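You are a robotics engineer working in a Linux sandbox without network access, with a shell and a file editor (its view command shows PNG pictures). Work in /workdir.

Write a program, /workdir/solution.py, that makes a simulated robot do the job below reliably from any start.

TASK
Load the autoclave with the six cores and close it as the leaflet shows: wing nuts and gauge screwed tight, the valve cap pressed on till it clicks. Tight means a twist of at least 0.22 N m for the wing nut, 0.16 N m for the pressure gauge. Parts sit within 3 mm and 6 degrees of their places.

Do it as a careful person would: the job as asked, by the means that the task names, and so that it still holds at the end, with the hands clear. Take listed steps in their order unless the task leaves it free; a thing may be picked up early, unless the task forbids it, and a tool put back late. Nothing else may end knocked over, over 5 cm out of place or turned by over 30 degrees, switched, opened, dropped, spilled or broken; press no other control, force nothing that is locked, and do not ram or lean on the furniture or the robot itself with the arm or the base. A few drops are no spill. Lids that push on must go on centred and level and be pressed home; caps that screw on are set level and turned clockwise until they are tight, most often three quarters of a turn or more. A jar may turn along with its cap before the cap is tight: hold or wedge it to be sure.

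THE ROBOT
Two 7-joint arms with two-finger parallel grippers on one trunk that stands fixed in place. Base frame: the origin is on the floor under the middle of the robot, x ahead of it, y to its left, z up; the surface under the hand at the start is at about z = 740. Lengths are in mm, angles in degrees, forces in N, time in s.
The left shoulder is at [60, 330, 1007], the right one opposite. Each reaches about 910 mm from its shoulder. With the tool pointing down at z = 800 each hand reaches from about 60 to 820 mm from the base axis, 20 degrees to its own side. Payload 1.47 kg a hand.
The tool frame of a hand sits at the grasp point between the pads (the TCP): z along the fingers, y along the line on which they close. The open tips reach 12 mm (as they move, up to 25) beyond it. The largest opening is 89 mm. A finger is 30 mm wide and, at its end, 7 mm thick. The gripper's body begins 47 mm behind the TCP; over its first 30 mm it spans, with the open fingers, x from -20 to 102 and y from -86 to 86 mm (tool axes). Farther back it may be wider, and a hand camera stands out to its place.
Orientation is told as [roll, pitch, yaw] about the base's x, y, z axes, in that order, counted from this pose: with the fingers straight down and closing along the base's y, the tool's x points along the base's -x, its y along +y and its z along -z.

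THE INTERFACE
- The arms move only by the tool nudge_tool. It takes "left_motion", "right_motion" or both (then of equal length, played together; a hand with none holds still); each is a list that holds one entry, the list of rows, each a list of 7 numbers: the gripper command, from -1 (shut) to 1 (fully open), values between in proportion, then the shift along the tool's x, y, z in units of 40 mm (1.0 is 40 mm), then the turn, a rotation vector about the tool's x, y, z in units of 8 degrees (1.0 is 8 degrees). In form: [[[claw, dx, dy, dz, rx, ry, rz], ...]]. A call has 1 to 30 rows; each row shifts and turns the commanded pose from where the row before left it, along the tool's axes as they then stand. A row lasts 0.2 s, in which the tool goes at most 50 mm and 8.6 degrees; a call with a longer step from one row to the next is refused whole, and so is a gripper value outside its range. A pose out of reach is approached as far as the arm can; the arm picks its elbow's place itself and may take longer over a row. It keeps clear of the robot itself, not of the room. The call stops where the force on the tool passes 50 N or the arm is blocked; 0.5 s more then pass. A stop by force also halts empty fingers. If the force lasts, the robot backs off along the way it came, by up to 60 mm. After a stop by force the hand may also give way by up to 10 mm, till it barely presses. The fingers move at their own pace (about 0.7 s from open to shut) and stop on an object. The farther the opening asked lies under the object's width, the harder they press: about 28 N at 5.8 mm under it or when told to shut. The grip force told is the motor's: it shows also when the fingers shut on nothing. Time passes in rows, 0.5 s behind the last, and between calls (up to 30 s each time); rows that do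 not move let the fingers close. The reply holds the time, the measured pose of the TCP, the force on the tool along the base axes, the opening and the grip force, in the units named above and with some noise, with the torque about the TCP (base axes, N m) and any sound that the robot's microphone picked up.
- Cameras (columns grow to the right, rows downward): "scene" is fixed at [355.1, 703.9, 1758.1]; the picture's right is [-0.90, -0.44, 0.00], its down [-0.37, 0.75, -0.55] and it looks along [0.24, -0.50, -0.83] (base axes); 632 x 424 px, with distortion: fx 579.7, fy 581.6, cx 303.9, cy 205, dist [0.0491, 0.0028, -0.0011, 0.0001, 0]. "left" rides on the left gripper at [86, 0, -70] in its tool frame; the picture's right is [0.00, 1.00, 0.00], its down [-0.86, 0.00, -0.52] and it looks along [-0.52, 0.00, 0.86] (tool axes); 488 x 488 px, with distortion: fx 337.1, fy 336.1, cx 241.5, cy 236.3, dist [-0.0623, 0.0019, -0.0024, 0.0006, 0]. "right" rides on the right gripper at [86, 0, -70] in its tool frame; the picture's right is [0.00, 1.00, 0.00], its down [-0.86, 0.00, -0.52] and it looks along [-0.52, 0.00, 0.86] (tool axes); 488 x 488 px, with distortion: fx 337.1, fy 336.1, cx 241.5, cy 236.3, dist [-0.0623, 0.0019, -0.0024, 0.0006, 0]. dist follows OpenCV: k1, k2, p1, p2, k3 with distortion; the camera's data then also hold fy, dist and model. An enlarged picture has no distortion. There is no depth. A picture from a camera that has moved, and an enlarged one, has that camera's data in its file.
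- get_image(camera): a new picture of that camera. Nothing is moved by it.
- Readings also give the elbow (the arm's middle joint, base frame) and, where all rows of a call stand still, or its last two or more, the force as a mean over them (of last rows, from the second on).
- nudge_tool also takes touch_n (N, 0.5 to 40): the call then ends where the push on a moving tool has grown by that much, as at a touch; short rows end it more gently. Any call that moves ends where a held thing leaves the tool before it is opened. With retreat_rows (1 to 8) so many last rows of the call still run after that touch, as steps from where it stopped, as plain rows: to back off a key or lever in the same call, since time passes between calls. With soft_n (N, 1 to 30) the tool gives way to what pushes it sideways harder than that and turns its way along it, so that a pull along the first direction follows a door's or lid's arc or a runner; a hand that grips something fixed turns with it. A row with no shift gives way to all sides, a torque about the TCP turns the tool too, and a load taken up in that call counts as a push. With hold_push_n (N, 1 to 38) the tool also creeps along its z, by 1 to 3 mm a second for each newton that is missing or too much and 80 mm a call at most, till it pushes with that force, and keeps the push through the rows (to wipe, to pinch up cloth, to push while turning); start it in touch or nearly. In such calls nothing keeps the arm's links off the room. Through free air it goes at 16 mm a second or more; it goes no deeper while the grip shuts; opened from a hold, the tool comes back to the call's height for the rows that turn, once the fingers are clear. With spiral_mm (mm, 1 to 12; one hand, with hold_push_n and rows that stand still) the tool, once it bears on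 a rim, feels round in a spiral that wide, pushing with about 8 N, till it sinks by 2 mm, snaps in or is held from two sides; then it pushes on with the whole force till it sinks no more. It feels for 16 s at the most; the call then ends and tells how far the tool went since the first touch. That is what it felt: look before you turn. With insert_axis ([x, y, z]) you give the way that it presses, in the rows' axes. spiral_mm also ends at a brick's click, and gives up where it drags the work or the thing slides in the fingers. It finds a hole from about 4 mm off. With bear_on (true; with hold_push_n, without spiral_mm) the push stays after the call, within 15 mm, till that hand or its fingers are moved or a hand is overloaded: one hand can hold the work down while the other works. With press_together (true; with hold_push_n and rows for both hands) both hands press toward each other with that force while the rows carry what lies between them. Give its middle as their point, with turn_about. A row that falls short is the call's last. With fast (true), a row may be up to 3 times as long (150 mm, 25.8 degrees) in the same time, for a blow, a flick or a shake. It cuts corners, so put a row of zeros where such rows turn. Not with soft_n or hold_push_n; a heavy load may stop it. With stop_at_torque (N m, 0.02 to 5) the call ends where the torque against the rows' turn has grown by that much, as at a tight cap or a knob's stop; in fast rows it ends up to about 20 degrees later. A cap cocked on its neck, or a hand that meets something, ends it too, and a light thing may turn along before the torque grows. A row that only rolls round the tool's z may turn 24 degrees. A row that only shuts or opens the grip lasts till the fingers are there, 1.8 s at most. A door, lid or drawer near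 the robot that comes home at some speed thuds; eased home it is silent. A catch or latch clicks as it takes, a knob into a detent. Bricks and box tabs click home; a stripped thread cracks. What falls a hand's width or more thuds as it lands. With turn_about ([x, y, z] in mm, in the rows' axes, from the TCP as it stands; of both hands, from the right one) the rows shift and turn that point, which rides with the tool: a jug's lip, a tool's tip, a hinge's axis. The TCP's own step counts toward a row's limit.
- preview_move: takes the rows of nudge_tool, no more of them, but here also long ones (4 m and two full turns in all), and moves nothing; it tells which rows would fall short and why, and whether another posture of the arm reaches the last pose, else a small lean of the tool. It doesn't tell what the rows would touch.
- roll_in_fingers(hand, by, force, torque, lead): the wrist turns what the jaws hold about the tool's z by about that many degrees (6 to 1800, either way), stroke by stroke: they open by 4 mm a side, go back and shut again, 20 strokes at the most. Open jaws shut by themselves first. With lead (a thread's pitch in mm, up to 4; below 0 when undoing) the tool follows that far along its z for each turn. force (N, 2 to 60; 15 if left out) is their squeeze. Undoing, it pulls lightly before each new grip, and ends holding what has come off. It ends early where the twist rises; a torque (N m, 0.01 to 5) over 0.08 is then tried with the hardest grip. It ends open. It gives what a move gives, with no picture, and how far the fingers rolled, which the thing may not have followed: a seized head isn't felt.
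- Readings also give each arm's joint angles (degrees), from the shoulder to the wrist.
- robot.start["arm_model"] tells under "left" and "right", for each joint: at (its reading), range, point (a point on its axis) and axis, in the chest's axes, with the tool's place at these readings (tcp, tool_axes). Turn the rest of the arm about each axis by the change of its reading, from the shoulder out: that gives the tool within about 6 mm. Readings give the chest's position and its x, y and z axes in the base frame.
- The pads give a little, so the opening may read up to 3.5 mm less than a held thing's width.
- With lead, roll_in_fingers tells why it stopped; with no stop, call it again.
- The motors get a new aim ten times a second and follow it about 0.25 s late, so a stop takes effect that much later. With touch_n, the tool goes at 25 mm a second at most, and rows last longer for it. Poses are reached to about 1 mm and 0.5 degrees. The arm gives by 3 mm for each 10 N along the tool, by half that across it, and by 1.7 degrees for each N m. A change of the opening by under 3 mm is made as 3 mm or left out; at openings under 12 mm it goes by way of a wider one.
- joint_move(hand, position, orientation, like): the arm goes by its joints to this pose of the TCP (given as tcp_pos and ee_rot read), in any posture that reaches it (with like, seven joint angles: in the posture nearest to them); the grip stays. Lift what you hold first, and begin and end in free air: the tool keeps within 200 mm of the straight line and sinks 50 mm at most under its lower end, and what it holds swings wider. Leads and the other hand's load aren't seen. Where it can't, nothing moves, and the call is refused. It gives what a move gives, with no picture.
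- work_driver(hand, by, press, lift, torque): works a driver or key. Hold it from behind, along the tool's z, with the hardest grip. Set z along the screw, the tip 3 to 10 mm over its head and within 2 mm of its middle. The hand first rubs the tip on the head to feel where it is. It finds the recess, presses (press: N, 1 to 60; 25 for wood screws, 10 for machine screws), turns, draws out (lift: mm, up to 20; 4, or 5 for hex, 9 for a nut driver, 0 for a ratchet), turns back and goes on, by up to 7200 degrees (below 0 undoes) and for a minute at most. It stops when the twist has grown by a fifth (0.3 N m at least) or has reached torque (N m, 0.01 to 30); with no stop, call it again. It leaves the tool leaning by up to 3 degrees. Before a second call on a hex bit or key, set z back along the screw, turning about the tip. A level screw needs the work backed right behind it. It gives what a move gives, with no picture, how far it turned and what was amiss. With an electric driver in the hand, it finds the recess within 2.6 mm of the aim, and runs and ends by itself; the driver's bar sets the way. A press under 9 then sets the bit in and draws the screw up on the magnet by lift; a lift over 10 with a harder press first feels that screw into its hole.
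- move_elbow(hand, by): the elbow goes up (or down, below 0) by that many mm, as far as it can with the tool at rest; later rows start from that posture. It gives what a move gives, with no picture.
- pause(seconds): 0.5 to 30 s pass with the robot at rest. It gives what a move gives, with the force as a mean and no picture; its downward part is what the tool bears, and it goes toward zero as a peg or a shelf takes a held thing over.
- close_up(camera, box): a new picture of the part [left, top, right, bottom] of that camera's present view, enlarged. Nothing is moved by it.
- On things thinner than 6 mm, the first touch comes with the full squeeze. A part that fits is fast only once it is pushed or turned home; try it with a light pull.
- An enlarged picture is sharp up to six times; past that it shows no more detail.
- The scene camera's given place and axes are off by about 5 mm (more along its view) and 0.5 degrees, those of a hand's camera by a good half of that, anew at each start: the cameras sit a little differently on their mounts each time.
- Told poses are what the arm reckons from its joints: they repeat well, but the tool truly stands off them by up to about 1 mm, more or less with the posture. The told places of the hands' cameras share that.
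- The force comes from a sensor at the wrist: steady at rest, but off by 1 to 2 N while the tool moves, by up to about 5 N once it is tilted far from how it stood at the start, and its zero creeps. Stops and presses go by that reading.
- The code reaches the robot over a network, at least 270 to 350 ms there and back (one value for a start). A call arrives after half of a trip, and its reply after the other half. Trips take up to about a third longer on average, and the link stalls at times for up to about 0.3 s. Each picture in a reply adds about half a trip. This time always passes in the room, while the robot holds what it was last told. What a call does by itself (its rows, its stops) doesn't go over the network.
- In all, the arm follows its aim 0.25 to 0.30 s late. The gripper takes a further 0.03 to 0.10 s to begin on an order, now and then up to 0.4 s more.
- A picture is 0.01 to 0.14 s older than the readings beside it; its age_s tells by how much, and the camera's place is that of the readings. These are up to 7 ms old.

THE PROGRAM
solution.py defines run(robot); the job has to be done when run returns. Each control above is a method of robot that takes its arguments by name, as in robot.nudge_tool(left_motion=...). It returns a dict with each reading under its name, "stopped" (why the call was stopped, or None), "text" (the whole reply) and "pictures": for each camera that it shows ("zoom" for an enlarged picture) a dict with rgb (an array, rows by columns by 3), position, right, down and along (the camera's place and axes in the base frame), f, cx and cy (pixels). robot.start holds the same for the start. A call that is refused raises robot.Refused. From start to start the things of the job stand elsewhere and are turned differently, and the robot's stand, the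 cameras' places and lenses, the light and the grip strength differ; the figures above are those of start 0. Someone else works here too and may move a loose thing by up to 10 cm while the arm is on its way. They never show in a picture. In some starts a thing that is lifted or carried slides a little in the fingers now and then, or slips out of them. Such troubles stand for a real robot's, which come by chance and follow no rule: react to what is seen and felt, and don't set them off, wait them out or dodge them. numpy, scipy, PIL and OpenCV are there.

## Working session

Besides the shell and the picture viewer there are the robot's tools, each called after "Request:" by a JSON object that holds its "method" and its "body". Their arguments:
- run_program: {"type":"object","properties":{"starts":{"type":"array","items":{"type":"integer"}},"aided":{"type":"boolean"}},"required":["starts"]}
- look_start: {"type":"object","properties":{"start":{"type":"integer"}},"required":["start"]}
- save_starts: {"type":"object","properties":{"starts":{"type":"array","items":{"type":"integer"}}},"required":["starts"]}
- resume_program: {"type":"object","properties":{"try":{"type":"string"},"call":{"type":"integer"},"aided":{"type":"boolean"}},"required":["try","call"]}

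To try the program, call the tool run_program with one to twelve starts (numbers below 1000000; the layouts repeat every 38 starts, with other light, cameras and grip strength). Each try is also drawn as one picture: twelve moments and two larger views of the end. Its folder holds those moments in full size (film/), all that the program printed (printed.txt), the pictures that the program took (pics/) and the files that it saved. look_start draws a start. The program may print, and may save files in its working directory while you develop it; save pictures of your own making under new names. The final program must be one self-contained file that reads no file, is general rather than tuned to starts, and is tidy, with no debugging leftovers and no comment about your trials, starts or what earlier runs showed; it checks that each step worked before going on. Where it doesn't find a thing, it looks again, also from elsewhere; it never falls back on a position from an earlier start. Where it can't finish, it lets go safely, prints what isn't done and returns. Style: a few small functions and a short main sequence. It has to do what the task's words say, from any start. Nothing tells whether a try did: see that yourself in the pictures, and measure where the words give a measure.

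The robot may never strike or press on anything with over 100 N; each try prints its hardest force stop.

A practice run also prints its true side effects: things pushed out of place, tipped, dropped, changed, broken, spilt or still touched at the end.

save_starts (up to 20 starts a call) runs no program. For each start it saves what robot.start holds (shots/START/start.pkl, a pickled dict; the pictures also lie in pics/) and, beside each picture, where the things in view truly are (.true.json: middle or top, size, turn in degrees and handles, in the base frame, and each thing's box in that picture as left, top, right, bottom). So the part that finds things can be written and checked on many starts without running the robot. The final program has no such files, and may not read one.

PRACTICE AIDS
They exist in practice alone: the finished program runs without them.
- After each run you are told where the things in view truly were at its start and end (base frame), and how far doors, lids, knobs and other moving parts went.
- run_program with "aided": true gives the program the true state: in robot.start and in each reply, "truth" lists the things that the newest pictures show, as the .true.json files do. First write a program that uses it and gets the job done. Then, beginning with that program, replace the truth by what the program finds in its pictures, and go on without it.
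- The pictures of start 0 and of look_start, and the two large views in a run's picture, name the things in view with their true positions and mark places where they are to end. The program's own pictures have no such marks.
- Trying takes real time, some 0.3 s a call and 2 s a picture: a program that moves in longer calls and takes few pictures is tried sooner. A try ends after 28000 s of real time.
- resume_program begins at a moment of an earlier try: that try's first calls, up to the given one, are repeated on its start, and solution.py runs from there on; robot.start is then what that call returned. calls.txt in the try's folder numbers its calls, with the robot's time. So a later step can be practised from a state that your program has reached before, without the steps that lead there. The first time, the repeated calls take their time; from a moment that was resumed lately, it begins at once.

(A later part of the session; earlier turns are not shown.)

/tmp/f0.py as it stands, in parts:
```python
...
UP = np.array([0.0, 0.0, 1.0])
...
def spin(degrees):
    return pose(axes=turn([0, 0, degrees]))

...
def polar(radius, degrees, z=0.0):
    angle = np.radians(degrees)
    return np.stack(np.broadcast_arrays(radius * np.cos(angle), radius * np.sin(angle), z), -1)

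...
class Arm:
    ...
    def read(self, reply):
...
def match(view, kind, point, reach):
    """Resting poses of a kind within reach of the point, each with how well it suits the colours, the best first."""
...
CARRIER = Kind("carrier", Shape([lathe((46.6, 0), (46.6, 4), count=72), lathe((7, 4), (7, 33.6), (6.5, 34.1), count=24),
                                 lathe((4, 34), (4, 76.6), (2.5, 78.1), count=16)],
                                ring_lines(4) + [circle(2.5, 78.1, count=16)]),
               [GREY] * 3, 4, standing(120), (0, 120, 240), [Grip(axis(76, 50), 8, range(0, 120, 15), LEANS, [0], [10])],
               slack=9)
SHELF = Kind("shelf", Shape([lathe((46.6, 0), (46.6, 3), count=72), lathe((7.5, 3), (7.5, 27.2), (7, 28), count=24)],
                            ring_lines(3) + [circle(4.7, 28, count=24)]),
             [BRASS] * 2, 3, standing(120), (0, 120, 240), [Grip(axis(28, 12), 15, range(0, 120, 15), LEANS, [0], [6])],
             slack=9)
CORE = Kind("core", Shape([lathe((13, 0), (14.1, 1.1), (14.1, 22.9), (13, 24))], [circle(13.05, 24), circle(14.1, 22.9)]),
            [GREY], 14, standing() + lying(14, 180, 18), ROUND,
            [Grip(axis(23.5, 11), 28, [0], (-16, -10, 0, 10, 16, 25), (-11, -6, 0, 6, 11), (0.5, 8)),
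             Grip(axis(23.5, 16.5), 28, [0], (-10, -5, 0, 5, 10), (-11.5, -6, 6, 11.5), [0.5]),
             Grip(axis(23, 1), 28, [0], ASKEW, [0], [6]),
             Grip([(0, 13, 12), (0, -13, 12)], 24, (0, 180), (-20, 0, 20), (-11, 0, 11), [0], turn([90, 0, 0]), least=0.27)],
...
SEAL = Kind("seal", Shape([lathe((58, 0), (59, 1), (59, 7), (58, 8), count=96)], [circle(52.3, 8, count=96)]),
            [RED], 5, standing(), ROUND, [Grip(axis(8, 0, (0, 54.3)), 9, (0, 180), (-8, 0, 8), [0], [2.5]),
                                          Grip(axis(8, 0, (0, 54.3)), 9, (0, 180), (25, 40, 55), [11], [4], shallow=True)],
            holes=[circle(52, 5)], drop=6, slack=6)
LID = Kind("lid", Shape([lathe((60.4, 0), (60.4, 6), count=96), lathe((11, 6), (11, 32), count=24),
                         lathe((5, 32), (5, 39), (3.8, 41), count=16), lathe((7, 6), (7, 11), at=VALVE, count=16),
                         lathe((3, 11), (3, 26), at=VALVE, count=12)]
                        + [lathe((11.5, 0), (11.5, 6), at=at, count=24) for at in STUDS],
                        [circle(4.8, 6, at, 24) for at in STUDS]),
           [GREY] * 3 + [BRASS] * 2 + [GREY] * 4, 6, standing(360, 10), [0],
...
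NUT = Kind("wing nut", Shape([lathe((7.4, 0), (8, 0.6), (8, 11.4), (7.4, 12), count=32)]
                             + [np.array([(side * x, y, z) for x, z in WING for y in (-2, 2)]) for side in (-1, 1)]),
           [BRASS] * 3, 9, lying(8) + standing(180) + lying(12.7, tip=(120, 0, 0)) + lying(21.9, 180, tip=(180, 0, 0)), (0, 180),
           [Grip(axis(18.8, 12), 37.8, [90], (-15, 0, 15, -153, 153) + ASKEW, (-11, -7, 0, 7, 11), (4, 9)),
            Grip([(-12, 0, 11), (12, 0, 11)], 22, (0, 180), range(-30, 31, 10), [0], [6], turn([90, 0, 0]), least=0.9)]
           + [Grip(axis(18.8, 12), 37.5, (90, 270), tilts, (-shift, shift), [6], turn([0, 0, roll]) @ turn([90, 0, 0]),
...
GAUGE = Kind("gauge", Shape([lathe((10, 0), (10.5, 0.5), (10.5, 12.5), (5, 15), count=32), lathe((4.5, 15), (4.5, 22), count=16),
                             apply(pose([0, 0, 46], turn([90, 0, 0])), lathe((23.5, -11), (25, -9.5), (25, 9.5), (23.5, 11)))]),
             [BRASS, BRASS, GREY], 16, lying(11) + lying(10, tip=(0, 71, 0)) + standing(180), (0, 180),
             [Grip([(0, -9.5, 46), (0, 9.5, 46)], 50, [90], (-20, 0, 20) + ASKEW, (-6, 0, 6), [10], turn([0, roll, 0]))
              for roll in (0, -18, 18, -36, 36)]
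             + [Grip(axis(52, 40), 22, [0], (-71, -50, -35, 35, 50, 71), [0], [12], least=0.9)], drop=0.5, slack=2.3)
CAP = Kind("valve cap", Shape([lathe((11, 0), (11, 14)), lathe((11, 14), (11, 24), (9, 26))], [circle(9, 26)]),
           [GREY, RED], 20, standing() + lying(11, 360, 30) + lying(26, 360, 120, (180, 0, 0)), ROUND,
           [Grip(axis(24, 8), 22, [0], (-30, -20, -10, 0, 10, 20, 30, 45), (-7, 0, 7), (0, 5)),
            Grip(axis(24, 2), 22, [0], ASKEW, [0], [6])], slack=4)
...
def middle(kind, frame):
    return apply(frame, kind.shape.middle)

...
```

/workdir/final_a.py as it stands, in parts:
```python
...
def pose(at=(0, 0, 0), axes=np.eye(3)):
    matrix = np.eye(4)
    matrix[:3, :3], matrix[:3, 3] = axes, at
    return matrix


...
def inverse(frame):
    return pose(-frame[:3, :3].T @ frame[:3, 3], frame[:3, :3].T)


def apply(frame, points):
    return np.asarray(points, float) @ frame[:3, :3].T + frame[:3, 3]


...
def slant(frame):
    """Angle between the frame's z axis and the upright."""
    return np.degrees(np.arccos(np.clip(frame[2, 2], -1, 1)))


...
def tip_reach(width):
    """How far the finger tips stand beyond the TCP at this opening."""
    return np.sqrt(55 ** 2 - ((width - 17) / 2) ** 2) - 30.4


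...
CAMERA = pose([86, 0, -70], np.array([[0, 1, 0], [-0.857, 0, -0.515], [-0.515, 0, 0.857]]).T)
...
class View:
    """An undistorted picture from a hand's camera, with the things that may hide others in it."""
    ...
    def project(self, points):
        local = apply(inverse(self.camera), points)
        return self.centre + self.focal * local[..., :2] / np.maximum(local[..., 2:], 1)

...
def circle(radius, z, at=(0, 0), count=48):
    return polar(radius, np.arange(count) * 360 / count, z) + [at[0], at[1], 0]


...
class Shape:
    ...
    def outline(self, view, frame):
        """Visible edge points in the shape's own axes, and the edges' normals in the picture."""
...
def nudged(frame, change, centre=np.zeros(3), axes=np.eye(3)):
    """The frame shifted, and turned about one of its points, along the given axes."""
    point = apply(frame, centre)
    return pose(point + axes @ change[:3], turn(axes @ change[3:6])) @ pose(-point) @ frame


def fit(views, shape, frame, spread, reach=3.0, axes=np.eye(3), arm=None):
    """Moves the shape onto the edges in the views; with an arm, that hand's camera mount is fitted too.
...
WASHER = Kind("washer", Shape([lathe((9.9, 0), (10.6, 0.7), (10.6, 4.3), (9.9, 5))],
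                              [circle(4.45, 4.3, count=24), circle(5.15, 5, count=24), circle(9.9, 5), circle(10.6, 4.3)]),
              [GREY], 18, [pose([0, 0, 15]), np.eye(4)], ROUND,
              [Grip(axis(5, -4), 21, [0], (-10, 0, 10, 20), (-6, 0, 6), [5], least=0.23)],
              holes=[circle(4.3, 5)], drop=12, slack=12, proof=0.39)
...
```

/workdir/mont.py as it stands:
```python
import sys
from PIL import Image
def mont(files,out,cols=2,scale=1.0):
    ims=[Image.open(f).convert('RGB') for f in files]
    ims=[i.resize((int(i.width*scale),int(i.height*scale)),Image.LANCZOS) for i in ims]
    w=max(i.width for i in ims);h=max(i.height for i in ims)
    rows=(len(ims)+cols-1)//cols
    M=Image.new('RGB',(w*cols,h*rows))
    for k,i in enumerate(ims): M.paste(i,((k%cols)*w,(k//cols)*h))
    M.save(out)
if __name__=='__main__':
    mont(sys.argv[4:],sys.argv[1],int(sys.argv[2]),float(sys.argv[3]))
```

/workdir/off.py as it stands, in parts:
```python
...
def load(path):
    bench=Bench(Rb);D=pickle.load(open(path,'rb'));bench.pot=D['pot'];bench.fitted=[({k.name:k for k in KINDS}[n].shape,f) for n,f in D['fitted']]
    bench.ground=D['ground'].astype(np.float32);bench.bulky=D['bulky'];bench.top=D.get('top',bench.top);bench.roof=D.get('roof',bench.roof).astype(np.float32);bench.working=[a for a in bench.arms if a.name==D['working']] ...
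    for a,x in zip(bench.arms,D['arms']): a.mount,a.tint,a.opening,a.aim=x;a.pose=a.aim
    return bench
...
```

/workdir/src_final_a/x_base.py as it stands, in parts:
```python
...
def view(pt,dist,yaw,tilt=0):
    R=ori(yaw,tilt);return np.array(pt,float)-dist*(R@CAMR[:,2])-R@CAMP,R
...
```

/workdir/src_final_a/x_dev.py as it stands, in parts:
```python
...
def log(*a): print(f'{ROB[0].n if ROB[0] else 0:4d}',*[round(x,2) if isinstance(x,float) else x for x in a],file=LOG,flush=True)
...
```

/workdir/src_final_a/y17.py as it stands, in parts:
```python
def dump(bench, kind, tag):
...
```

```bash
cd /workdir; cat > t47.py <<'E'
import json,sys,numpy as np,cv2
from PIL import Image
import importlib.util
spec=importlib.util.spec_from_file_location('S','final_a.py');S=importlib.util.module_from_spec(spec);spec.loader.exec_module(S)
globals().update({k:v for k,v in vars(S).items() if not k.startswith('__')})
np.set_printoptions(precision=2,suppress=True,linewidth=200)
class A: pass
def getview(run,n,width,mount=np.eye(4),blockers=()):
    j=json.load(open(f'runs/{run}/pics/{n}_zoom.json'));j['rgb']=np.array(Image.open(f'runs/{run}/pics/{n}_zoom.png').convert('RGB'))
    a=A();a.mount=mount;a.tint=np.zeros(2);a.width=width
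    u,_,v=np.linalg.svd(np.column_stack([j['right'],j['down'],j['along']]))
    uu,_,vv=np.linalg.svd(CAMERA[:3,:3])
    a.pose=pose(j['position'],u@v)@inverse(pose(CAMERA[:3,3],uu@vv))
    return a,View(j,a,blockers)
def d(h): 
    n=h[:3,2]; return f"at {h[:3,3]} swing {np.degrees(np.arctan2(n[0],-n[2])):.1f} side {np.degrees(np.arcsin(n[1])):.1f}"
def draw(view,frames,name):
    im=np.uint8(np.clip(view.rgb*2,0,255))[...,::-1].copy()
    for f,c in zip(frames,((0,255,0),(0,0,255),(255,128,0))):
        p,_=WASHER.shape.outline(view,f)
        for q in view.project(apply(f,p)): cv2.circle(im,(int(q[0]),int(q[1])),1,c,-1)
    cv2.imwrite(name,im)
def inhand(a,view,held,kind=WASHER):
    start=a.pose@held
    swung=[nudged(start,by*np.eye(6)[4],kind.shape.middle,a.pose[:3,:3]) for by in (-12,12)]
    firm=fit([view],kind.shape,start,(1.5,1,0.03,2,0.1,6),3,a.pose[:3,:3])
    sl=[fit([view],kind.shape,f,(1.5,1,3,2,6,6),6,a.pose[:3,:3]) for f in [start]+swung]
    print('  firm',d(inverse(a.pose)@firm[0]),round(firm[1],2))
    for s in sl: print('  slid',d(inverse(a.pose)@s[0]),round(s[1],2))
    slid=max(sl,key=lambda e:e[1])
    return firm,slid
if __name__=='__main__':
    run='067_start295'
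    a,v=getview(run,587,33)
    print(a.pose)
    f,s=fit([v],WASHER.shape,pose([473,-181,755]),(2,2,.3,.5,.5,3));print(f[:3,3],s)
    for seq in ((597,602,607),(666,673,680)):
        held=pose([0,0,tip_reach(21)-5-0.5+0*5],np.diag([-1.,1,-1]))@pose([0,0,-1])
        held=pose([0,0,tip_reach(21)-5+0.5],np.diag([-1.,1,-1]))
        print('nominal',d(held))
        for n in seq:
            a,v=getview(run,n,19.5);print(n,'tool',a.pose[:3,3],slant(a.pose))
            firm,slid=inhand(a,v,held)
            fr=slid[0] if slid[1]>firm[1]+.1 else firm[0]
            draw(v,[firm[0],slid[0]],f'v/w{n}.png')
            held=inverse(a.pose)@fr;print('  ->',d(held),'world',fr[:3,3],slant(fr))
E
python3 t47.py; python3 mont.py v/a.png 3 0.9 v/w597.png v/w602.png v/w607.png v/w666.png v/w673.png v/w680.png
```

```text
[[   0.89    0.46   -0.    471.53]
 [   0.46   -0.89    0.   -179.63]
 [  -0.     -0.     -1.    851.06]
 [   0.      0.      0.      1.  ]]
[ 474.07 -178.82  754.9 ] 0.17633928571428573
nominal at [ 0.    0.   20.06] swing 0.0 side 0.0
597 tool [645.01  59.58 910.71] 179.75252266764303
  firm at [-0.77 -2.02 20.07] swing -0.3 side 3.0 0.47
  slid at [ 1.82 -1.47 18.95] swing 5.9 side -0.2 0.47
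  slid at [ 1.64 -1.47 19.12] swing 6.1 side -0.2 0.47
  slid at [-2.03 -1.59 21.7 ] swing -1.4 side -0.2 0.77
  -> at [-2.03 -1.59 21.7 ] swing -1.4 side -0.2 world [644.16  57.23 889.01] 1.5163492575175364
602 tool [649.07  58.23 911.54] 173.15044516758334
  firm at [-0.36 -1.88 21.7 ] swing -1.4 side 1.4 0.24
  slid at [-0.75 -1.56 18.16] swing 8.1 side -0.2 0.42
  slid at [-1.46 -1.59 18.81] swing 8.8 side -0.1 0.41
  slid at [-1.18 -2.47 25.18] swing -16.1 side 0.6 0.3
  -> at [-0.75 -1.56 18.16] swing 8.1 side -0.2 world [648.57  56.18 893.42] 1.3061218797171348
607 tool [650.29  59.36 912.15] 171.26595393890784
  firm at [-0.74 -1.54 18.16] swing 8.1 side -0.1 0.42
  slid at [ 0.61 -1.71 17.17] swing 10.5 side -3.3 0.4
  slid at [-0.13 -1.68 17.85] swing 11.6 side -3.1 0.4
  slid at [-2.39 -1.59 18.74] swing -1.4 side 0.1 0.85
  -> at [-2.39 -1.59 18.74] swing -1.4 side 0.1 world [650.63  57.71 893.27] 10.101556995001333
nominal at [ 0.    0.   20.06] swing 0.0 side 0.0
666 tool [645.36  62.67 910.09] 179.54293869672475
  firm at [-0.7  -1.62 20.07] swing -0.1 side -0.5 0.37
  slid at [-1.85 -1.53 21.58] swing 5.2 side -0.2 0.47
  slid at [-2.06 -1.53 21.78] swing 5.4 side -0.3 0.46
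  slid at [-6.97 -1.62 25.5 ] swing -1.0 side -0.3 0.8
  -> at [-6.97 -1.62 25.5 ] swing -1.0 side -0.3 world [645.67  55.4  884.63] 0.8431317291008487
673 tool [642.95  63.07 896.09] 179.06435893070164
  firm at [-6.95 -1.63 25.51] swing -1.0 side -0.2 0.78
  slid at [-7.86 -1.62 26.36] swing -0.4 side -0.3 0.77
  slid at [-7.92 -1.62 26.42] swing -0.3 side -0.3 0.77
  slid at [-7.82 -1.62 26.32] swing -0.4 side -0.2 0.77
  -> at [-6.95 -1.63 25.51] swing -1.0 side -0.2 world [643.19  55.63 870.67] 0.7513048357641385
680 tool [643.44  61.98 897.09] 179.5366787632049
  firm at [-6.96 -1.63 25.51] swing -1.0 side -0.2 0.79
  slid at [-7.83 -1.62 26.34] swing -0.4 side -0.3 0.8
  slid at [-7.48 -1.7  26.88] swing 10.3 side -1.6 0.4
  slid at [-7.77 -1.62 26.28] swing -0.5 side -0.3 0.8
  -> at [-6.96 -1.63 25.51] swing -1.0 side -0.2 world [643.8   54.72 871.62] 0.8723748486505587
```

View /workdir/v/a.png

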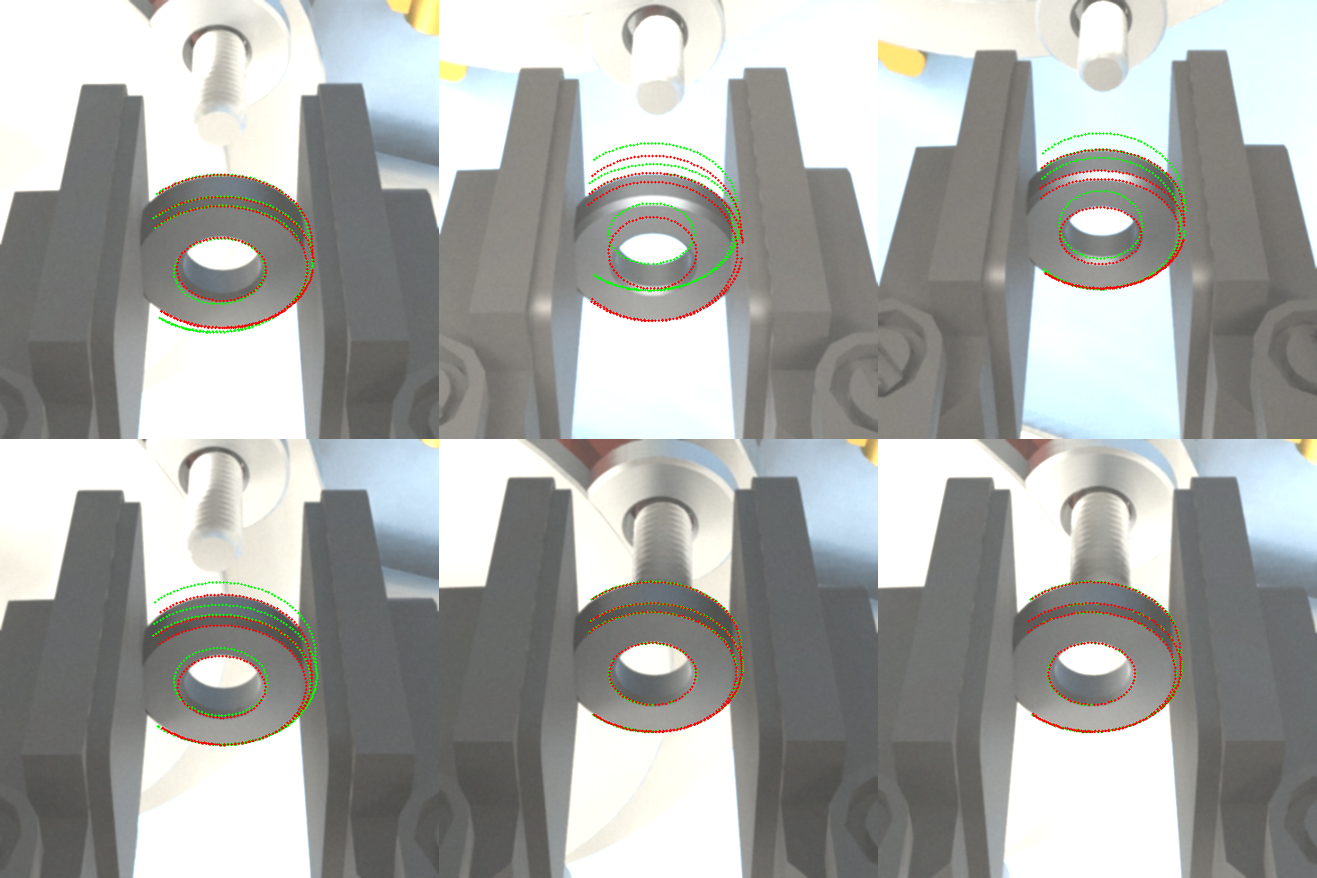

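```bash
cd /workdir; grep -n "def in_hand" -A28 src/h_handle.py; sed -n 600,640p runs/066_start244/log.txt | cut -c1-220; cat mk.sh; ls runs/066_start244 | head -30
```

```text
273:def in_hand(bench, arm, kind, held):
274-    """Sees how the part now lies in the hand and, if the pot is in view, where exactly that stands."""
275-    arm.move(rest=1)
276-    start = arm.pose @ held
277-    view = snap(arm, middle(kind, start), kind.shape.radius + 15, bench.things())
278-    if arm.width > 3 and len(kind.shape.outline(view, start)[0]) < 60:
279-        log("  hidden in hand")  #D
280-        return held
281-    turned = [start @ spin(by) for by in ([0] if kind.round else (0, -5, 5, -12, 12))]
282-    swung = [nudged(start, by * np.eye(6)[4], kind.shape.middle, arm.pose[:3, :3]) for by in (-12, 12)]
283-    firm, slid = (max((fit([view], kind.shape, frame, spread, reach, arm.pose[:3, :3]) for frame in frames),
284-                      key=lambda entry: entry[1])
285-                  for frames, spread, reach in ((turned, (1.5, 1, 0.03, 2, 0.1, 6), 3),
286-                                                (turned + swung, (1.5, 1, 3, 2, 6, 6), 6)))
287-    frame, share = slid if slid[1] > firm[1] + 0.1 else firm
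288-    if kind.round:
289-        frame = frame @ spin(-heading((inverse(start) @ frame)[:3, 0]))
290-    log("    firm", desc(inverse(arm.pose) @ firm[0]), round(firm[1], 2), "slid", desc(inverse(arm.pose) @ slid[0]), round(slid[1], 2))  #D
291-    log("  in hand", desc(held), "->", desc(inverse(arm.pose) @ frame), round(share, 2))  #D
292-    drawn(view, (kind.shape, frame), name="hand_" + kind.name)  #D
293-    if share < 0.3 or arm.width < 3:
294-        raise Trouble(f"the {kind.name} is not in the hand as it should be")
295-    if apart(frame, bench.pot) < 100:
296-        refit_pot(bench, arm, (kind.shape, frame))
297-    return inverse(arm.pose) @ frame
298-
299-
300-def deliver(bench, arm, kind, grip, held, goals, drop, slack):
301-    """Lifts the part and sets it down on the best of the goals, trying round it where it sticks. Returns that goal."""
1053     miss [ 0.27  0.44 -0.69]
1055   stroke 133 z 26.04 left [694.1 14.5 905.5 sl177.0@-32 hx-116.6] err [ 1.37  0.24 -0.89] w 4.8 F [ 5.2 -2.8  0.4] T [-0.04  0.03  0.02] clock: 2309.2
1058   stroke 180 z 25.41 left [693.8 14.0 905.3 sl176.9@-40 hx-116.6] err [ 1.07 -0.26 -0.62] w 4.4 F [ 3.5 -2.3  0.3] T [-0.21  0.1   0.02] clock: 2319.0
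1061   stroke 180 z 24.79 left [694.1 14.4 904.6 sl177.0@-36 hx-116.5] err [ 1.37  0.14 -0.7 ] w 4.8 F [ 3.6 -2.3  0.4] T [-0.12  0.07  0.02] clock: 2329.3
1064   stroke 180 z 24.16 left [693.8 14.4 904.6 sl176.9@-36 hx-116.8] err [ 1.07  0.14 -0.07] w 4.4 F [ 4.6 -2.3  0.4] T [-0.16  0.1   0.02] clock: 2339.5
1067   stroke 180 z 23.54 left [694.0 14.5 903.4 sl176.8@-35 hx-116.5] err [ 1.27  0.24 -0.65] w 4.8 F [ 5.  -2.8  0.3] T [-0.16  0.11  0.02] clock: 2350.1
1070   stroke 180 z 22.91 left [693.8 14.2 902.7 sl176.9@-38 hx-116.5] err [ 1.07 -0.06 -0.72] w 4.4 F [ 5.4 -2.8  0.3] T [-0.19  0.13  0.01] clock: 2360.5
1073   stroke 180 z 22.29 left [693.7 14.2 902.7 sl176.8@-37 hx-116.5] err [ 0.97 -0.06 -0.1 ] w 4.4 F [ 4.6 -3.   0.2] T [-0.11  0.15  0.01] clock: 2370.9
1076   stroke 180 z 21.66 left [693.8 14.4 901.7 sl176.7@-37 hx-116.6] err [ 1.07  0.14 -0.47] w 4.4 F [ 3.5 -2.1  0.4] T [-0.14  0.12  0.02] clock: 2381.4
1079   stroke 180 z 21.04 left [694.1 14.2 900.8 sl176.9@-38 hx-116.8] err [ 1.37 -0.06 -0.75] w 4.4 F [ 4.6 -2.2  0.4] T [-0.19  0.1  -0.01] clock: 2391.4
1082   stroke 180 z 20.41 left [693.7 14.0 900.5 sl176.9@-40 hx-116.8] err [ 0.97 -0.26 -0.42] w 4.4 F [ 4.5 -2.7  0.4] T [-0.19  0.07  0.01] clock: 2401.9
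1085   stroke 180 z 19.79 left [693.8 14.0 899.8 sl176.9@-36 hx-116.4] err [ 1.07 -0.26 -0.5 ] w 4.4 F [ 4.1 -2.8  0.3] T [-0.13  0.08  0.01] clock: 2412.4
1088   stroke 167 z 19.21 left [693.8 14.2 899.2 sl176.9@-34 hx-103.6] err [ 1.07 -0.06 -0.47] w 4.4 F [ 3.1 -2.7  0.7] T [-0.23  0.08  0.01] clock: 2422.2
1088   screwed wing nut False [46.5 -46.8 19.2 sl0.0@0 hx76.7] to go 60
1090     off [-0.14 -0.15 17.91]
1091     off [ 0.46  0.65 17.91]
1092     off end [-0.14 -0.45 18.01]
1094     miss [-0.14 -0.55  0.11]
1096     crept 94 [0.06 0.03 0.01] 4.4
1097     crept 69 [0.03 0.07 0.02] 4.4
1098     crept 44 [0.06 0.04 0.11] 4.4
1099     creep left [694.5 107.8 899.1 sl179.9@155 hx-69.7] err [0. 0. 0.] w 4.4 F [1.6 0.9 0.6] T [ 0.08 -0.01  0.04] clock: 2460.0 stopped in row 17 (left hand): the torque grew by the amount asked; the commanded pose 
1100     twist 0.37 [0.06 0.04 0.2 ] 4.4
1101     twist 0.37 [-0.09  0.02  0.21] 4.4
1102     twist 0.37 [0.03 0.05 0.19] 4.4
1103     twist 0.37 [-0.06  0.04  0.17] 4.4
1103     crept 26 [-0.06  0.04  0.17] 4.4
1104     creep left [694.7 107.8 899.1 sl179.7@148 hx-76.8] err [0. 0. 0.] w 4.4 F [ 0.5 -0.4  0.6] T [0.09 0.08 0.09] clock: 2468.2 stopped in row 5 (left hand): the torque grew by the amount asked; the commanded pose i
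1105     twist 0.37 [0.12 0.06 0.23] 4.8
1106     twist 0.37 [0.02 0.07 0.34] 4.8
1107     twist 0.37 [-0.06  0.03  0.22] 4.8
1108     twist 0.37 [-0.09  0.03  0.16] 4.4
1108     crept 19 [-0.09  0.03  0.16] 4.4
1109     creep left [694.5 107.9 899.1 sl179.8@-145 hx-81.8] err [0. 0. 0.] w 4.4 F [0.4 0.2 1. ] T [-0.14  0.02  0.  ] clock: 2475.5 stopped in row 3 (left hand): the torque grew by the amount asked; the commanded pose 
1110     twist 0.37 [-0.05  0.    0.18] 4.4
1111     twist 0.37 [0.04 0.02 0.19] 4.4
1112     twist 0.37 [-0.19  0.02  0.26] 4.4
1113     twist 0.37 [-0.17 -0.05  0.31] 4.8
1113     crept 14 [-0.17 -0.05  0.31] 4.8
1114     creep left [694.6 107.8 899.2 sl179.7@139 hx-85.8] err [0. 0. 0.] w 4.4 F [ 0.3 -0.5  0.5] T [ 0.16  0.07 -0.09] clock: 2482.6 stopped in row 3 (left hand): the torque grew by the amount asked; the commanded pos
1115     twist 0.37 [-0.18 -0.01  0.14] 4.4
#!/bin/bash
# mk.sh yN : core + dev helpers + main yN
cd /workdir; cat src/[a-w]_*.py src/x_dev.py src/$1.py > solution.py; cat src/[a-w]_*.py > core.py; python3 -m py_compile solution.py
0084_look_carrier.jpg
0087_hover_carrier.jpg
0095_hand_carrier.jpg
0116_check0_carrier.jpg
0116_check1_carrier.jpg
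0122_look_core.jpg
0125_hover_core.jpg
0134_hand_core.jpg
0164_check0_core.jpg
0164_check1_core.jpg
0170_look_core.jpg
0173_hover_core.jpg
0181_hand_core.jpg
0211_check0_core.jpg
0211_check1_core.jpg
0217_look_core.jpg
0220_hover_core.jpg
0229_hand_core.jpg
0256_check0_core.jpg
0256_check1_core.jpg
0262_look_shelf.jpg
0265_hover_shelf.jpg
0274_hand_shelf.jpg
0278_hand_shelf.jpg
0297_check0_shelf.jpg
0297_check1_shelf.jpg
0303_look_core.jpg
0306_hover_core.jpg
0314_hand_core.jpg
0333_check0_core.jpg
```

```bash
cd /workdir; grep -B1 -A1 "  in hand" runs/066_start244/log.txt | cut -c1-200 | sed -n 1,12p; cat src/x_dev.py | head -70; grep -n mount runs/066_start244/log.txt | cut -c1-200; python3 - <<'E'
import glob,re,collections,numpy as np,os
R=collections.defaultdict(list)
for d in sorted(glob.glob('runs/06[0-46]_start*')):
    if not os.path.exists(d+'/log.txt'): continue
    kinds={int(f[:4]):f[10:-4] for f in os.listdir(d) if f[4:10]=='_hand_'}
    L=open(d+'/log.txt').read().split('\n')
    for i,l in enumerate(L):
        if '   in hand' in l:
            n=int(l.split()[0]);R[kinds.get(n,'?')].append((float(l.split()[-1]),d[5:],n))
for k,v in R.items():
    s=np.array([x[0] for x in v]);print(k,len(s),np.percentile(s,[0,2,5,10,25,50,75,100]).round(2)); print('    ',sorted(v)[:8])
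E
```

```text
  95     firm [-21.7 0.4 73.9 sl160.2@-0 hx-76.1] 0.67 slid [-21.7 0.5 74.5 sl160.9@-0 hx-77.0] 0.69
  95   in hand [-21.4 0.0 73.9 sl160.1@-0 hx-75.9] -> [-21.7 0.4 73.9 sl160.2@-0 hx-76.1] 0.67
  96   pot [648.8 60.3 839.7 sl0.1@95 hx-0.0] 0.85
--
 134     firm [8.4 0.3 43.6 sl170.5@-8 hx179.2] 0.85 slid [8.8 0.2 43.1 sl170.6@-8 hx179.2] 0.89
 134   in hand [8.7 0.1 43.6 sl170.5@-0 hx-179.9] -> [8.4 0.3 43.6 sl170.5@-8 hx-179.9] 0.85
 135   pot [648.5 60.3 839.9 sl0.1@62 hx0.0] 0.83
--
 181     firm [-11.0 -1.1 44.1 sl175.2@171 hx179.0] 0.73 slid [-10.1 -1.2 43.3 sl174.9@171 hx179.1] 0.87
 181   in hand [-9.7 0.4 44.1 sl175.2@-175 hx-179.6] -> [-10.1 -1.2 43.3 sl174.9@171 hx-179.6] 0.87
 182   pot [648.8 60.5 839.8 sl0.0@10 hx0.0] 0.81
--


import pickle,os,glob,json,time
EMPTY=False;LOG=open('log.txt','w');SHOT=[0];ROB=[None]
np.set_printoptions(precision=2,suppress=True,linewidth=200)
def log(*a): print(f'{ROB[0].n if ROB[0] else 0:4d}',*[round(x,2) if isinstance(x,float) else x for x in a],file=LOG,flush=True)
def desc(T):
    return f"[{T[0,3]:.1f} {T[1,3]:.1f} {T[2,3]:.1f} sl{slant(T):.1f}@{heading(T[:3,2]):.0f} hx{heading(T[:3,0]):.1f}]"
def show(a,t=''):
    log(t,a.name,desc(a.pose),'err',a.pose[:3,3]-a.aim[:3,3],'w',a.width,'F',a.force,'T',a.torque,*[l[:300].replace("the force on the tool changed by as much as was asked; the commanded pose now lies on the row's line, as far along as the tool got",'TOUCH') for l in a.text.split('\n') if not l.startswith(('left_','right_','chest','left joints','right joints','stops so far'))])
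class Counted:
    """counts calls, keeps the last reply"""
    def __init__(s,robot):
        s.r=robot;s.n=0;s.start=dict(robot.start);s.Refused=robot.Refused;s.last=robot.start;ROB[0]=s
        if 'arm_model' not in s.start: s.start['arm_model']=pickle.load(open('/workdir/shots/0/start.pkl','rb'))['arm_model']
    def __getattr__(s,k):
        def f(**kw):
            s.n+=1;r=getattr(s.r,k)(**kw);s.last=r
            for l in r['text'].split('\n'):
                if any(w in l for w in ('sound','heard','thud','click','crack','left the','slip','leant','lean')): log('   !!',l[:200])
            return r
        return f
def drawn(v,*sf,name=None):
    im=v.rgb.astype(np.uint8).copy()
    for s,f in sf:
        for u in v.project(apply(f,s.outline(v,f)[0])): cv2.circle(im,tuple(np.round(u*16).astype(int).tolist()),12,(0,255,0),-1,cv2.LINE_AA,4)
    n=f'{ROB[0].n:04d}_{name}'.replace(' ','');cv2.putText(im,n,(5,22),0,.7,(255,255,0),2)
    cv2.imwrite(n+'.jpg',im[...,::-1])
def truths(robot,*names):
    for t in robot.last.get('truth',[]):
        if not names or any(n in t['name'] for n in names): log('   truth',t['name'],t['centre'],t['yaw'],t['tilt'],t['foot_top_z'])
def keep(bench,name='bench'):
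    """state for resumed experiments"""
    pickle.dump(dict(pot=bench.pot,fitted=[([k.name for k in KINDS if k.shape is s][0],f) for s,f in bench.fitted],ground=bench.ground.astype(np.uint16),bulky=bench.bulky,top=bench.top,roof=bench.roof.astype(np.uint16),working=bench.working.name,
        arms=[(a.mount,a.tint,a.opening,a.aim) for a in bench.arms]),open(f'{name}{ROB[0].n}.pkl','wb'))
def restore(bench,path):
    D=pickle.load(open(path,'rb'));bench.pot=D['pot'];bench.fitted=[({k.name:k for k in KINDS}[n].shape,f) for n,f in D['fitted']]
    bench.ground=D['ground'].astype(np.float32);bench.bulky=D['bulky'];bench.top=D.get('top',bench.top);bench.roof=D.get('roof',bench.roof).astype(np.float32);bench.working=[a for a in bench.arms if a.name==D['working']][0]
    for a,x in zip(bench.arms,D['arms']): a.mount,a.tint,a.opening,a.aim=x
621:1099     creep left [694.5 107.8 899.1 sl179.9@155 hx-69.7] err [0. 0. 0.] w 4.4 F [1.6 0.9 0.6] T [ 0.08 -0.01  0.04] clock: 2460.0 stopped in row 17 (left hand): the torque grew by the amount as
627:1104     creep left [694.7 107.8 899.1 sl179.7@148 hx-76.8] err [0. 0. 0.] w 4.4 F [ 0.5 -0.4  0.6] T [0.09 0.08 0.09] clock: 2468.2 stopped in row 5 (left hand): the torque grew by the amount ask
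633:1109     creep left [694.5 107.9 899.1 sl179.8@-145 hx-81.8] err [0. 0. 0.] w 4.4 F [0.4 0.2 1. ] T [-0.14  0.02  0.  ] clock: 2475.5 stopped in row 3 (left hand): the torque grew by the amount as
639:1114     creep left [694.6 107.8 899.2 sl179.7@139 hx-85.8] err [0. 0. 0.] w 4.4 F [ 0.3 -0.5  0.5] T [ 0.16  0.07 -0.09] clock: 2482.6 stopped in row 3 (left hand): the torque grew by the amount 
645:1119     creep left [694.7 107.8 899.2 sl179.4@130 hx-89.1] err [0. 0. 0.] w 4.4 F [ 0.8 -1.5  1.1] T [0.22 0.04 0.09] clock: 2489.5 stopped in row 2 (left hand): the torque grew by the amount ask
656:1131     creep left [601.0 13.7 898.3 sl179.7@47 hx-43.3] err [0. 0. 0.] w 4.4 F [-1.1  1.6  0.8] T [0.11 0.09 0.05] clock: 2528.5 stopped in row 11 (left hand): the torque grew by the amount aske
662:1136     creep left [601.1 13.7 898.3 sl179.7@62 hx-46.8] err [0. 0. 0.] w 4.4 F [0.5 0.  2.1] T [-0.02  0.08  0.02] clock: 2536.3 stopped in row 2 (left hand): the torque grew by the amount asked
668:1141     creep left [601.1 13.7 898.3 sl179.7@39 hx-50.6] err [0. 0. 0.] w 4.4 F [ 0.1 -0.1  0.9] T [ 0.02  0.04 -0.04] clock: 2543.3 stopped in row 2 (left hand): the torque grew by the amount as
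674:1146     creep left [601.1 13.7 898.3 sl179.7@54 hx-54.1] err [0. 0. 0.] w 4.4 F [ 0.8 -0.4  0.6] T [ 0.07  0.07 -0.06] clock: 2550.3 stopped in row 2 (left hand): the torque grew by the amount as
688:1162     creep left [600.7 106.8 899.8 sl179.7@-105 hx3.6] err [0. 0. 0.] w 4.4 F [ 1.2 -0.5  1. ] T [0.01 0.02 0.01] clock: 2593.6 stopped in row 13 (left hand): the torque grew by the amount ask
694:1167     creep left [600.7 106.8 899.8 sl179.7@-109 hx-0.1] err [0. 0. 0.] w 4.4 F [-0.4  0.2  1.4] T [0.05 0.08 0.  ] clock: 2600.5 stopped in row 2 (left hand): the torque grew by the amount ask
700:1172     creep left [600.8 106.9 899.8 sl179.6@-127 hx-3.6] err [0. 0. 0.] w 4.4 F [ 1.3 -0.7  0.9] T [0.01 0.06 0.07] clock: 2607.5 stopped in row 2 (left hand): the torque grew by the amount ask
714:1188     creep left [693.6 14.0 899.0 sl178.3@-37 hx-9.2] err [0. 0. 0.] w 4.4 F [ 1.2 -1.3  0.9] T [ 0.07  0.09 -0.03] clock: 2653.9 stopped in row 13 (left hand): the torque grew by the amount a
720:1193     creep left [693.6 14.0 899.0 sl178.3@-37 hx-13.0] err [0. 0. 0.] w 4.4 F [0.3 0.  0.9] T [ 0.02  0.07 -0.17] clock: 2661.0 stopped in row 3 (left hand): the torque grew by the amount aske
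726:1198     creep left [693.6 14.1 899.0 sl178.3@-40 hx-16.2] err [0. 0. 0.] w 4.4 F [ 0.9 -0.3  0.7] T [0.02 0.14 0.1 ] clock: 2668.0 stopped in row 2 (left hand): the torque grew by the amount aske
732:1203     creep left [693.7 14.1 899.0 sl178.3@-40 hx-19.7] err [0. 0. 0.] w 4.4 F [ 1.3 -0.6  0.6] T [0.05 0.18 0.07] clock: 2674.9 stopped in row 2 (left hand): the torque grew by the amount aske
787:1299     creep left [648.1 60.1 943.5 sl179.8@-139 hx41.4] err [0. 0. 0.] w 22.0 F [0.9 0.1 0.6] T [-0.03  0.12  0.03] clock: 2895.6 stopped in row 13 (left hand): the torque grew by the amount as
carrier 45 [0.58 0.59 0.61 0.66 0.7  0.74 0.78 0.83]
     [(0.58, '060_start22', 94), (0.59, '064_start195', 93), (0.6, '064_start195', 97), (0.64, '064_start205', 96), (0.66, '060_start131', 96), (0.67, '060_start25', 93), (0.67, '064_start201', 95), (0.67, '066_start244', 95)]
core 272 [0.5  0.7  0.75 0.79 0.84 0.89 0.93 0.98]
     [(0.5, '064_start203', 538), (0.59, '060_start21', 289), (0.62, '060_start21', 285), (0.68, '060_start116', 203), (0.68, '060_start21', 204), (0.7, '064_start193', 227), (0.7, '064_start199', 259), (0.71, '064_start199', 263)]
shelf 65 [0.52 0.56 0.62 0.62 0.65 0.69 0.72 0.79]
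     [(0.52, '066_start240', 296), (0.55, '066_start240', 290), (0.57, '064_start191', 296), (0.62, '060_start131', 290), (0.62, '060_start20', 320), (0.62, '064_start195', 281), (0.62, '066_start205', 279), (0.62, '066_start240', 324)]
seal 37 [0.64 0.64 0.69 0.73 0.77 0.8  0.84 0.88]
     [(0.64, '064_start207', 412), (0.64, '066_start228', 417), (0.7, '060_start122', 413), (0.72, '064_start201', 466), (0.73, '060_start23', 414), (0.74, '064_start205', 431), (0.75, '060_start27', 440), (0.76, '060_start26', 494)]
lid 42 [0.65 0.67 0.67 0.67 0.69 0.73 0.75 0.86]
     [(0.65, '060_start132', 518), (0.67, '064_start197', 615), (0.67, '066_start234', 504), (0.67, '066_start244', 493), (0.67, '066_start244', 497), (0.67, '066_start30', 473), (0.68, '066_start230', 499), (0.69, '060_start20', 524)]
washer 177 [0.52 0.65 0.82 0.83 0.87 0.91 0.93 0.98]
     [(0.52, '060_start21', 640), (0.54, '060_start21', 635), (0.56, '060_start24', 663), (0.56, '066_start240', 711), (0.73, '064_start197', 708), (0.78, '060_start22', 616), (0.79, '060_start22', 609), (0.8, '060_start25', 626)]
wingnut 280 [0.69 0.72 0.74 0.76 0.8  0.84 0.92 0.99]
     [(0.69, '060_start132', 976), (0.7, '066_start30', 772), (0.71, '060_start23', 693), (0.72, '060_start22', 732), (0.72, '060_start25', 756), (0.72, '064_start193', 915), (0.72, '064_start193', 918), (0.72, '064_start197', 1058)]
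gauge 139 [0.64 0.66 0.67 0.73 0.78 0.84 0.89 0.99]
     [(0.64, '060_start25', 1354), (0.64, '066_start232', 1238), (0.66, '060_start21', 1491), (0.66, '066_start205', 1309), (0.66, '066_start30', 1288), (0.67, '066_start234', 1223), (0.67, '066_start240', 1522), (0.67, '066_start30', 1291)]
valvecap 75 [0.68 0.73 0.77 0.79 0.83 0.88 0.94 0.99]
     [(0.68, '060_start26', 1837), (0.73, '066_start203', 1480), (0.74, '064_start215', 1440), (0.75, '066_start232', 1388), (0.78, '066_start30', 1419), (0.79, '060_start25', 1439), (0.79, '060_start25', 1445), (0.79, '066_start203', 1497)]
loadedcarrier 2 [0.53 0.53 0.53 0.53 0.54 0.54 0.55 0.55]
     [(0.53, '064_start203', 339), (0.55, '064_start203', 342)]
```

```bash
cd /workdir; nproc; cat > t48.py <<'E'
from t47 import *
import glob,os,re,pickle,time
from multiprocessing import Pool
K={'carrier':(CARRIER,8),'core':(CORE,28),'shelf':(SHELF,15),'seal':(SEAL,9),'lid':(LID,22),'washer':(WASHER,21),'wingnut':(NUT,37),'gauge':(GAUGE,50),'valvecap':(CAP,22)}
def undesc(t):
    m=re.match(r'\[(\S+) (\S+) (\S+) sl(\S+)@(\S+) hx(\S+)\]',t);x,y,z,sl,at,hx=map(float,m.groups())
    n=polar(np.sin(np.radians(sl)),at,np.cos(np.radians(sl)));h=polar(1,hx)
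    ex=h+UP*(-(h@n)/n[2]) if abs(n[2])>1e-3 else h;ex/=np.linalg.norm(ex)
    return pose([x,y,z],np.column_stack([ex,np.cross(n,ex),n]))
def cases():
    out=[]
    for d in sorted(glob.glob('runs/06[0-46]_start*')):
        if not os.path.exists(d+'/log.txt') or not os.path.exists(d+'/pics'): continue
        kinds={int(f[:4]):f[10:-4] for f in os.listdir(d) if f[4:10]=='_hand_'}
        calls=[int(l.split()[0]) for l in open(d+'/calls.txt') if 'close_up' in l]
        pics=sorted(int(f.split('_')[0]) for f in os.listdir(d+'/pics') if f.endswith('_zoom.png'))
        if len(calls)!=len(pics): print('mismatch',d,len(calls),len(pics));continue
        P=dict(zip(calls,pics))
        for l in open(d+'/log.txt'):
            if '   in hand' in l:
                n=int(l.split()[0]);a,b=re.findall(r'\[[^]]*\]',l)
                if kinds.get(n) in K and n in P: out.append((d[5:],P[n],kinds[n],undesc(a),undesc(b),float(l.split()[-1]),n))
    return out
def procs(a,view,kind,held):
    start=a.pose@held;ax=a.pose[:3,:3]
    def best(frames,spread,reach): return max((fit([view],kind.shape,f,spread,reach,ax) for f in frames),key=lambda e:e[1])
    turned=[start@spin(by) for by in ([0] if kind.round else (0,-5,5,-12,12))]
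    swung=[nudged(start,by*np.eye(6)[4],kind.shape.middle,ax) for by in (-12,12)]
    firm=best(turned,(1.5,1,0.03,2,0.1,6),3);slid=best(turned+swung,(1.5,1,3,2,6,6),6)
    old=slid if slid[1]>firm[1]+.1 else firm
    res=[old]
    for bys,reach in (((-9,-6,-3,3,6,9),3),((-8,-6,-4,-2,2,4,6,8),2)):
        new=old
        if old[1]<0.7:
            e=best([nudged(start,by*np.eye(6)[0],kind.shape.middle,ax) for by in bys],(1.5,1,3,2,6,6),reach)
            if e[1]>old[1]+.1: new=e
        res.append(new)
    return res
def err(kind,f,g):
    return np.linalg.norm(middle(kind,f)-middle(kind,g)),np.degrees(np.arccos(np.clip(f[:3,2]@g[:3,2],-1,1)))
def work(c):
    run,pic,k,prior,res,share,n=c;kind,w=K[k]
    a,v=getview(run,pic,w-1.5);ax=a.pose[:3,:3]
    rng=np.random.default_rng(pic)
    # the pose in this picture, without the mount
    cand=[fit([v],kind.shape,nudged(a.pose@res,[x,0,0,0,0,0],kind.shape.middle,ax),(2,2,2,1,1,1),3,ax) for x in (0,-2,2,-4,4)]
    true,s0=max(cand,key=lambda e:e[1])
    out=[]
    for _ in range(2):
        ch=np.array([rng.uniform(-5,5),rng.normal(0,.4),rng.uniform(-4,4),0,rng.normal(0,3),0])
        held=inverse(a.pose)@nudged(true,ch,kind.shape.middle,ax)
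        out.append([(*err(kind,f,true),s) for f,s in procs(a,v,kind,held)])
    return k,s0,share,out
if __name__=='__main__':
    C=cases();print(len(C));pickle.dump(C,open('hand_cases.pkl','wb'))
    rng=np.random.default_rng(0);sel=[]
    for k in K:
        c=[x for x in C if x[2]==k and x[5]>0.62];sel+=[c[i] for i in rng.permutation(len(c))[:(50 if k=='washer' else 16)]]
    t=time.time()
    with Pool(os.cpu_count()) as p: R=p.map(work,sel,1)
    print(time.time()-t);pickle.dump(R,open('hand_res.pkl','wb'))
    for k in K:
        o=np.array([e for r in R if r[0]==k and r[1]>r[2]-.15 for e in r[3]])
        if len(o): print(k,len(o),'bad angle>4:',(o[:,:,1]>4).sum(0),'pos>3:',(o[:,:,0]>3).sum(0),'mean share',o[:,:,2].mean(0))
E
OMP_NUM_THREADS=1 OPENBLAS_NUM_THREADS=1 timeout 500 python3 t48.py
```

```text
2
mismatch runs/061_start131 239 16
mismatch runs/062_start131 235 12
mismatch runs/063_start122 283 123
1104
94.88269424438477
carrier 32 bad angle>4: [5 3 4] pos>3: [8 7 7] mean share [0.65 0.67 0.67]
core 32 bad angle>4: [0 0 0] pos>3: [0 0 0] mean share [0.9 0.9 0.9]
shelf 32 bad angle>4: [0 0 0] pos>3: [1 0 0] mean share [0.68 0.68 0.69]
seal 30 bad angle>4: [2 1 1] pos>3: [4 2 2] mean share [0.77 0.78 0.78]
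lid 28 bad angle>4: [1 1 1] pos>3: [1 1 1] mean share [0.73 0.73 0.73]
washer 96 bad angle>4: [21  1  0] pos>3: [27  1  1] mean share [0.74 0.88 0.88]
wingnut 26 bad angle>4: [1 0 0] pos>3: [2 1 1] mean share [0.86 0.88 0.88]
gauge 22 bad angle>4: [4 3 3] pos>3: [1 0 0] mean share [0.84 0.87 0.88]
valvecap 32 bad angle>4: [0 0 0] pos>3: [0 0 0] mean share [0.87 0.87 0.87]
```

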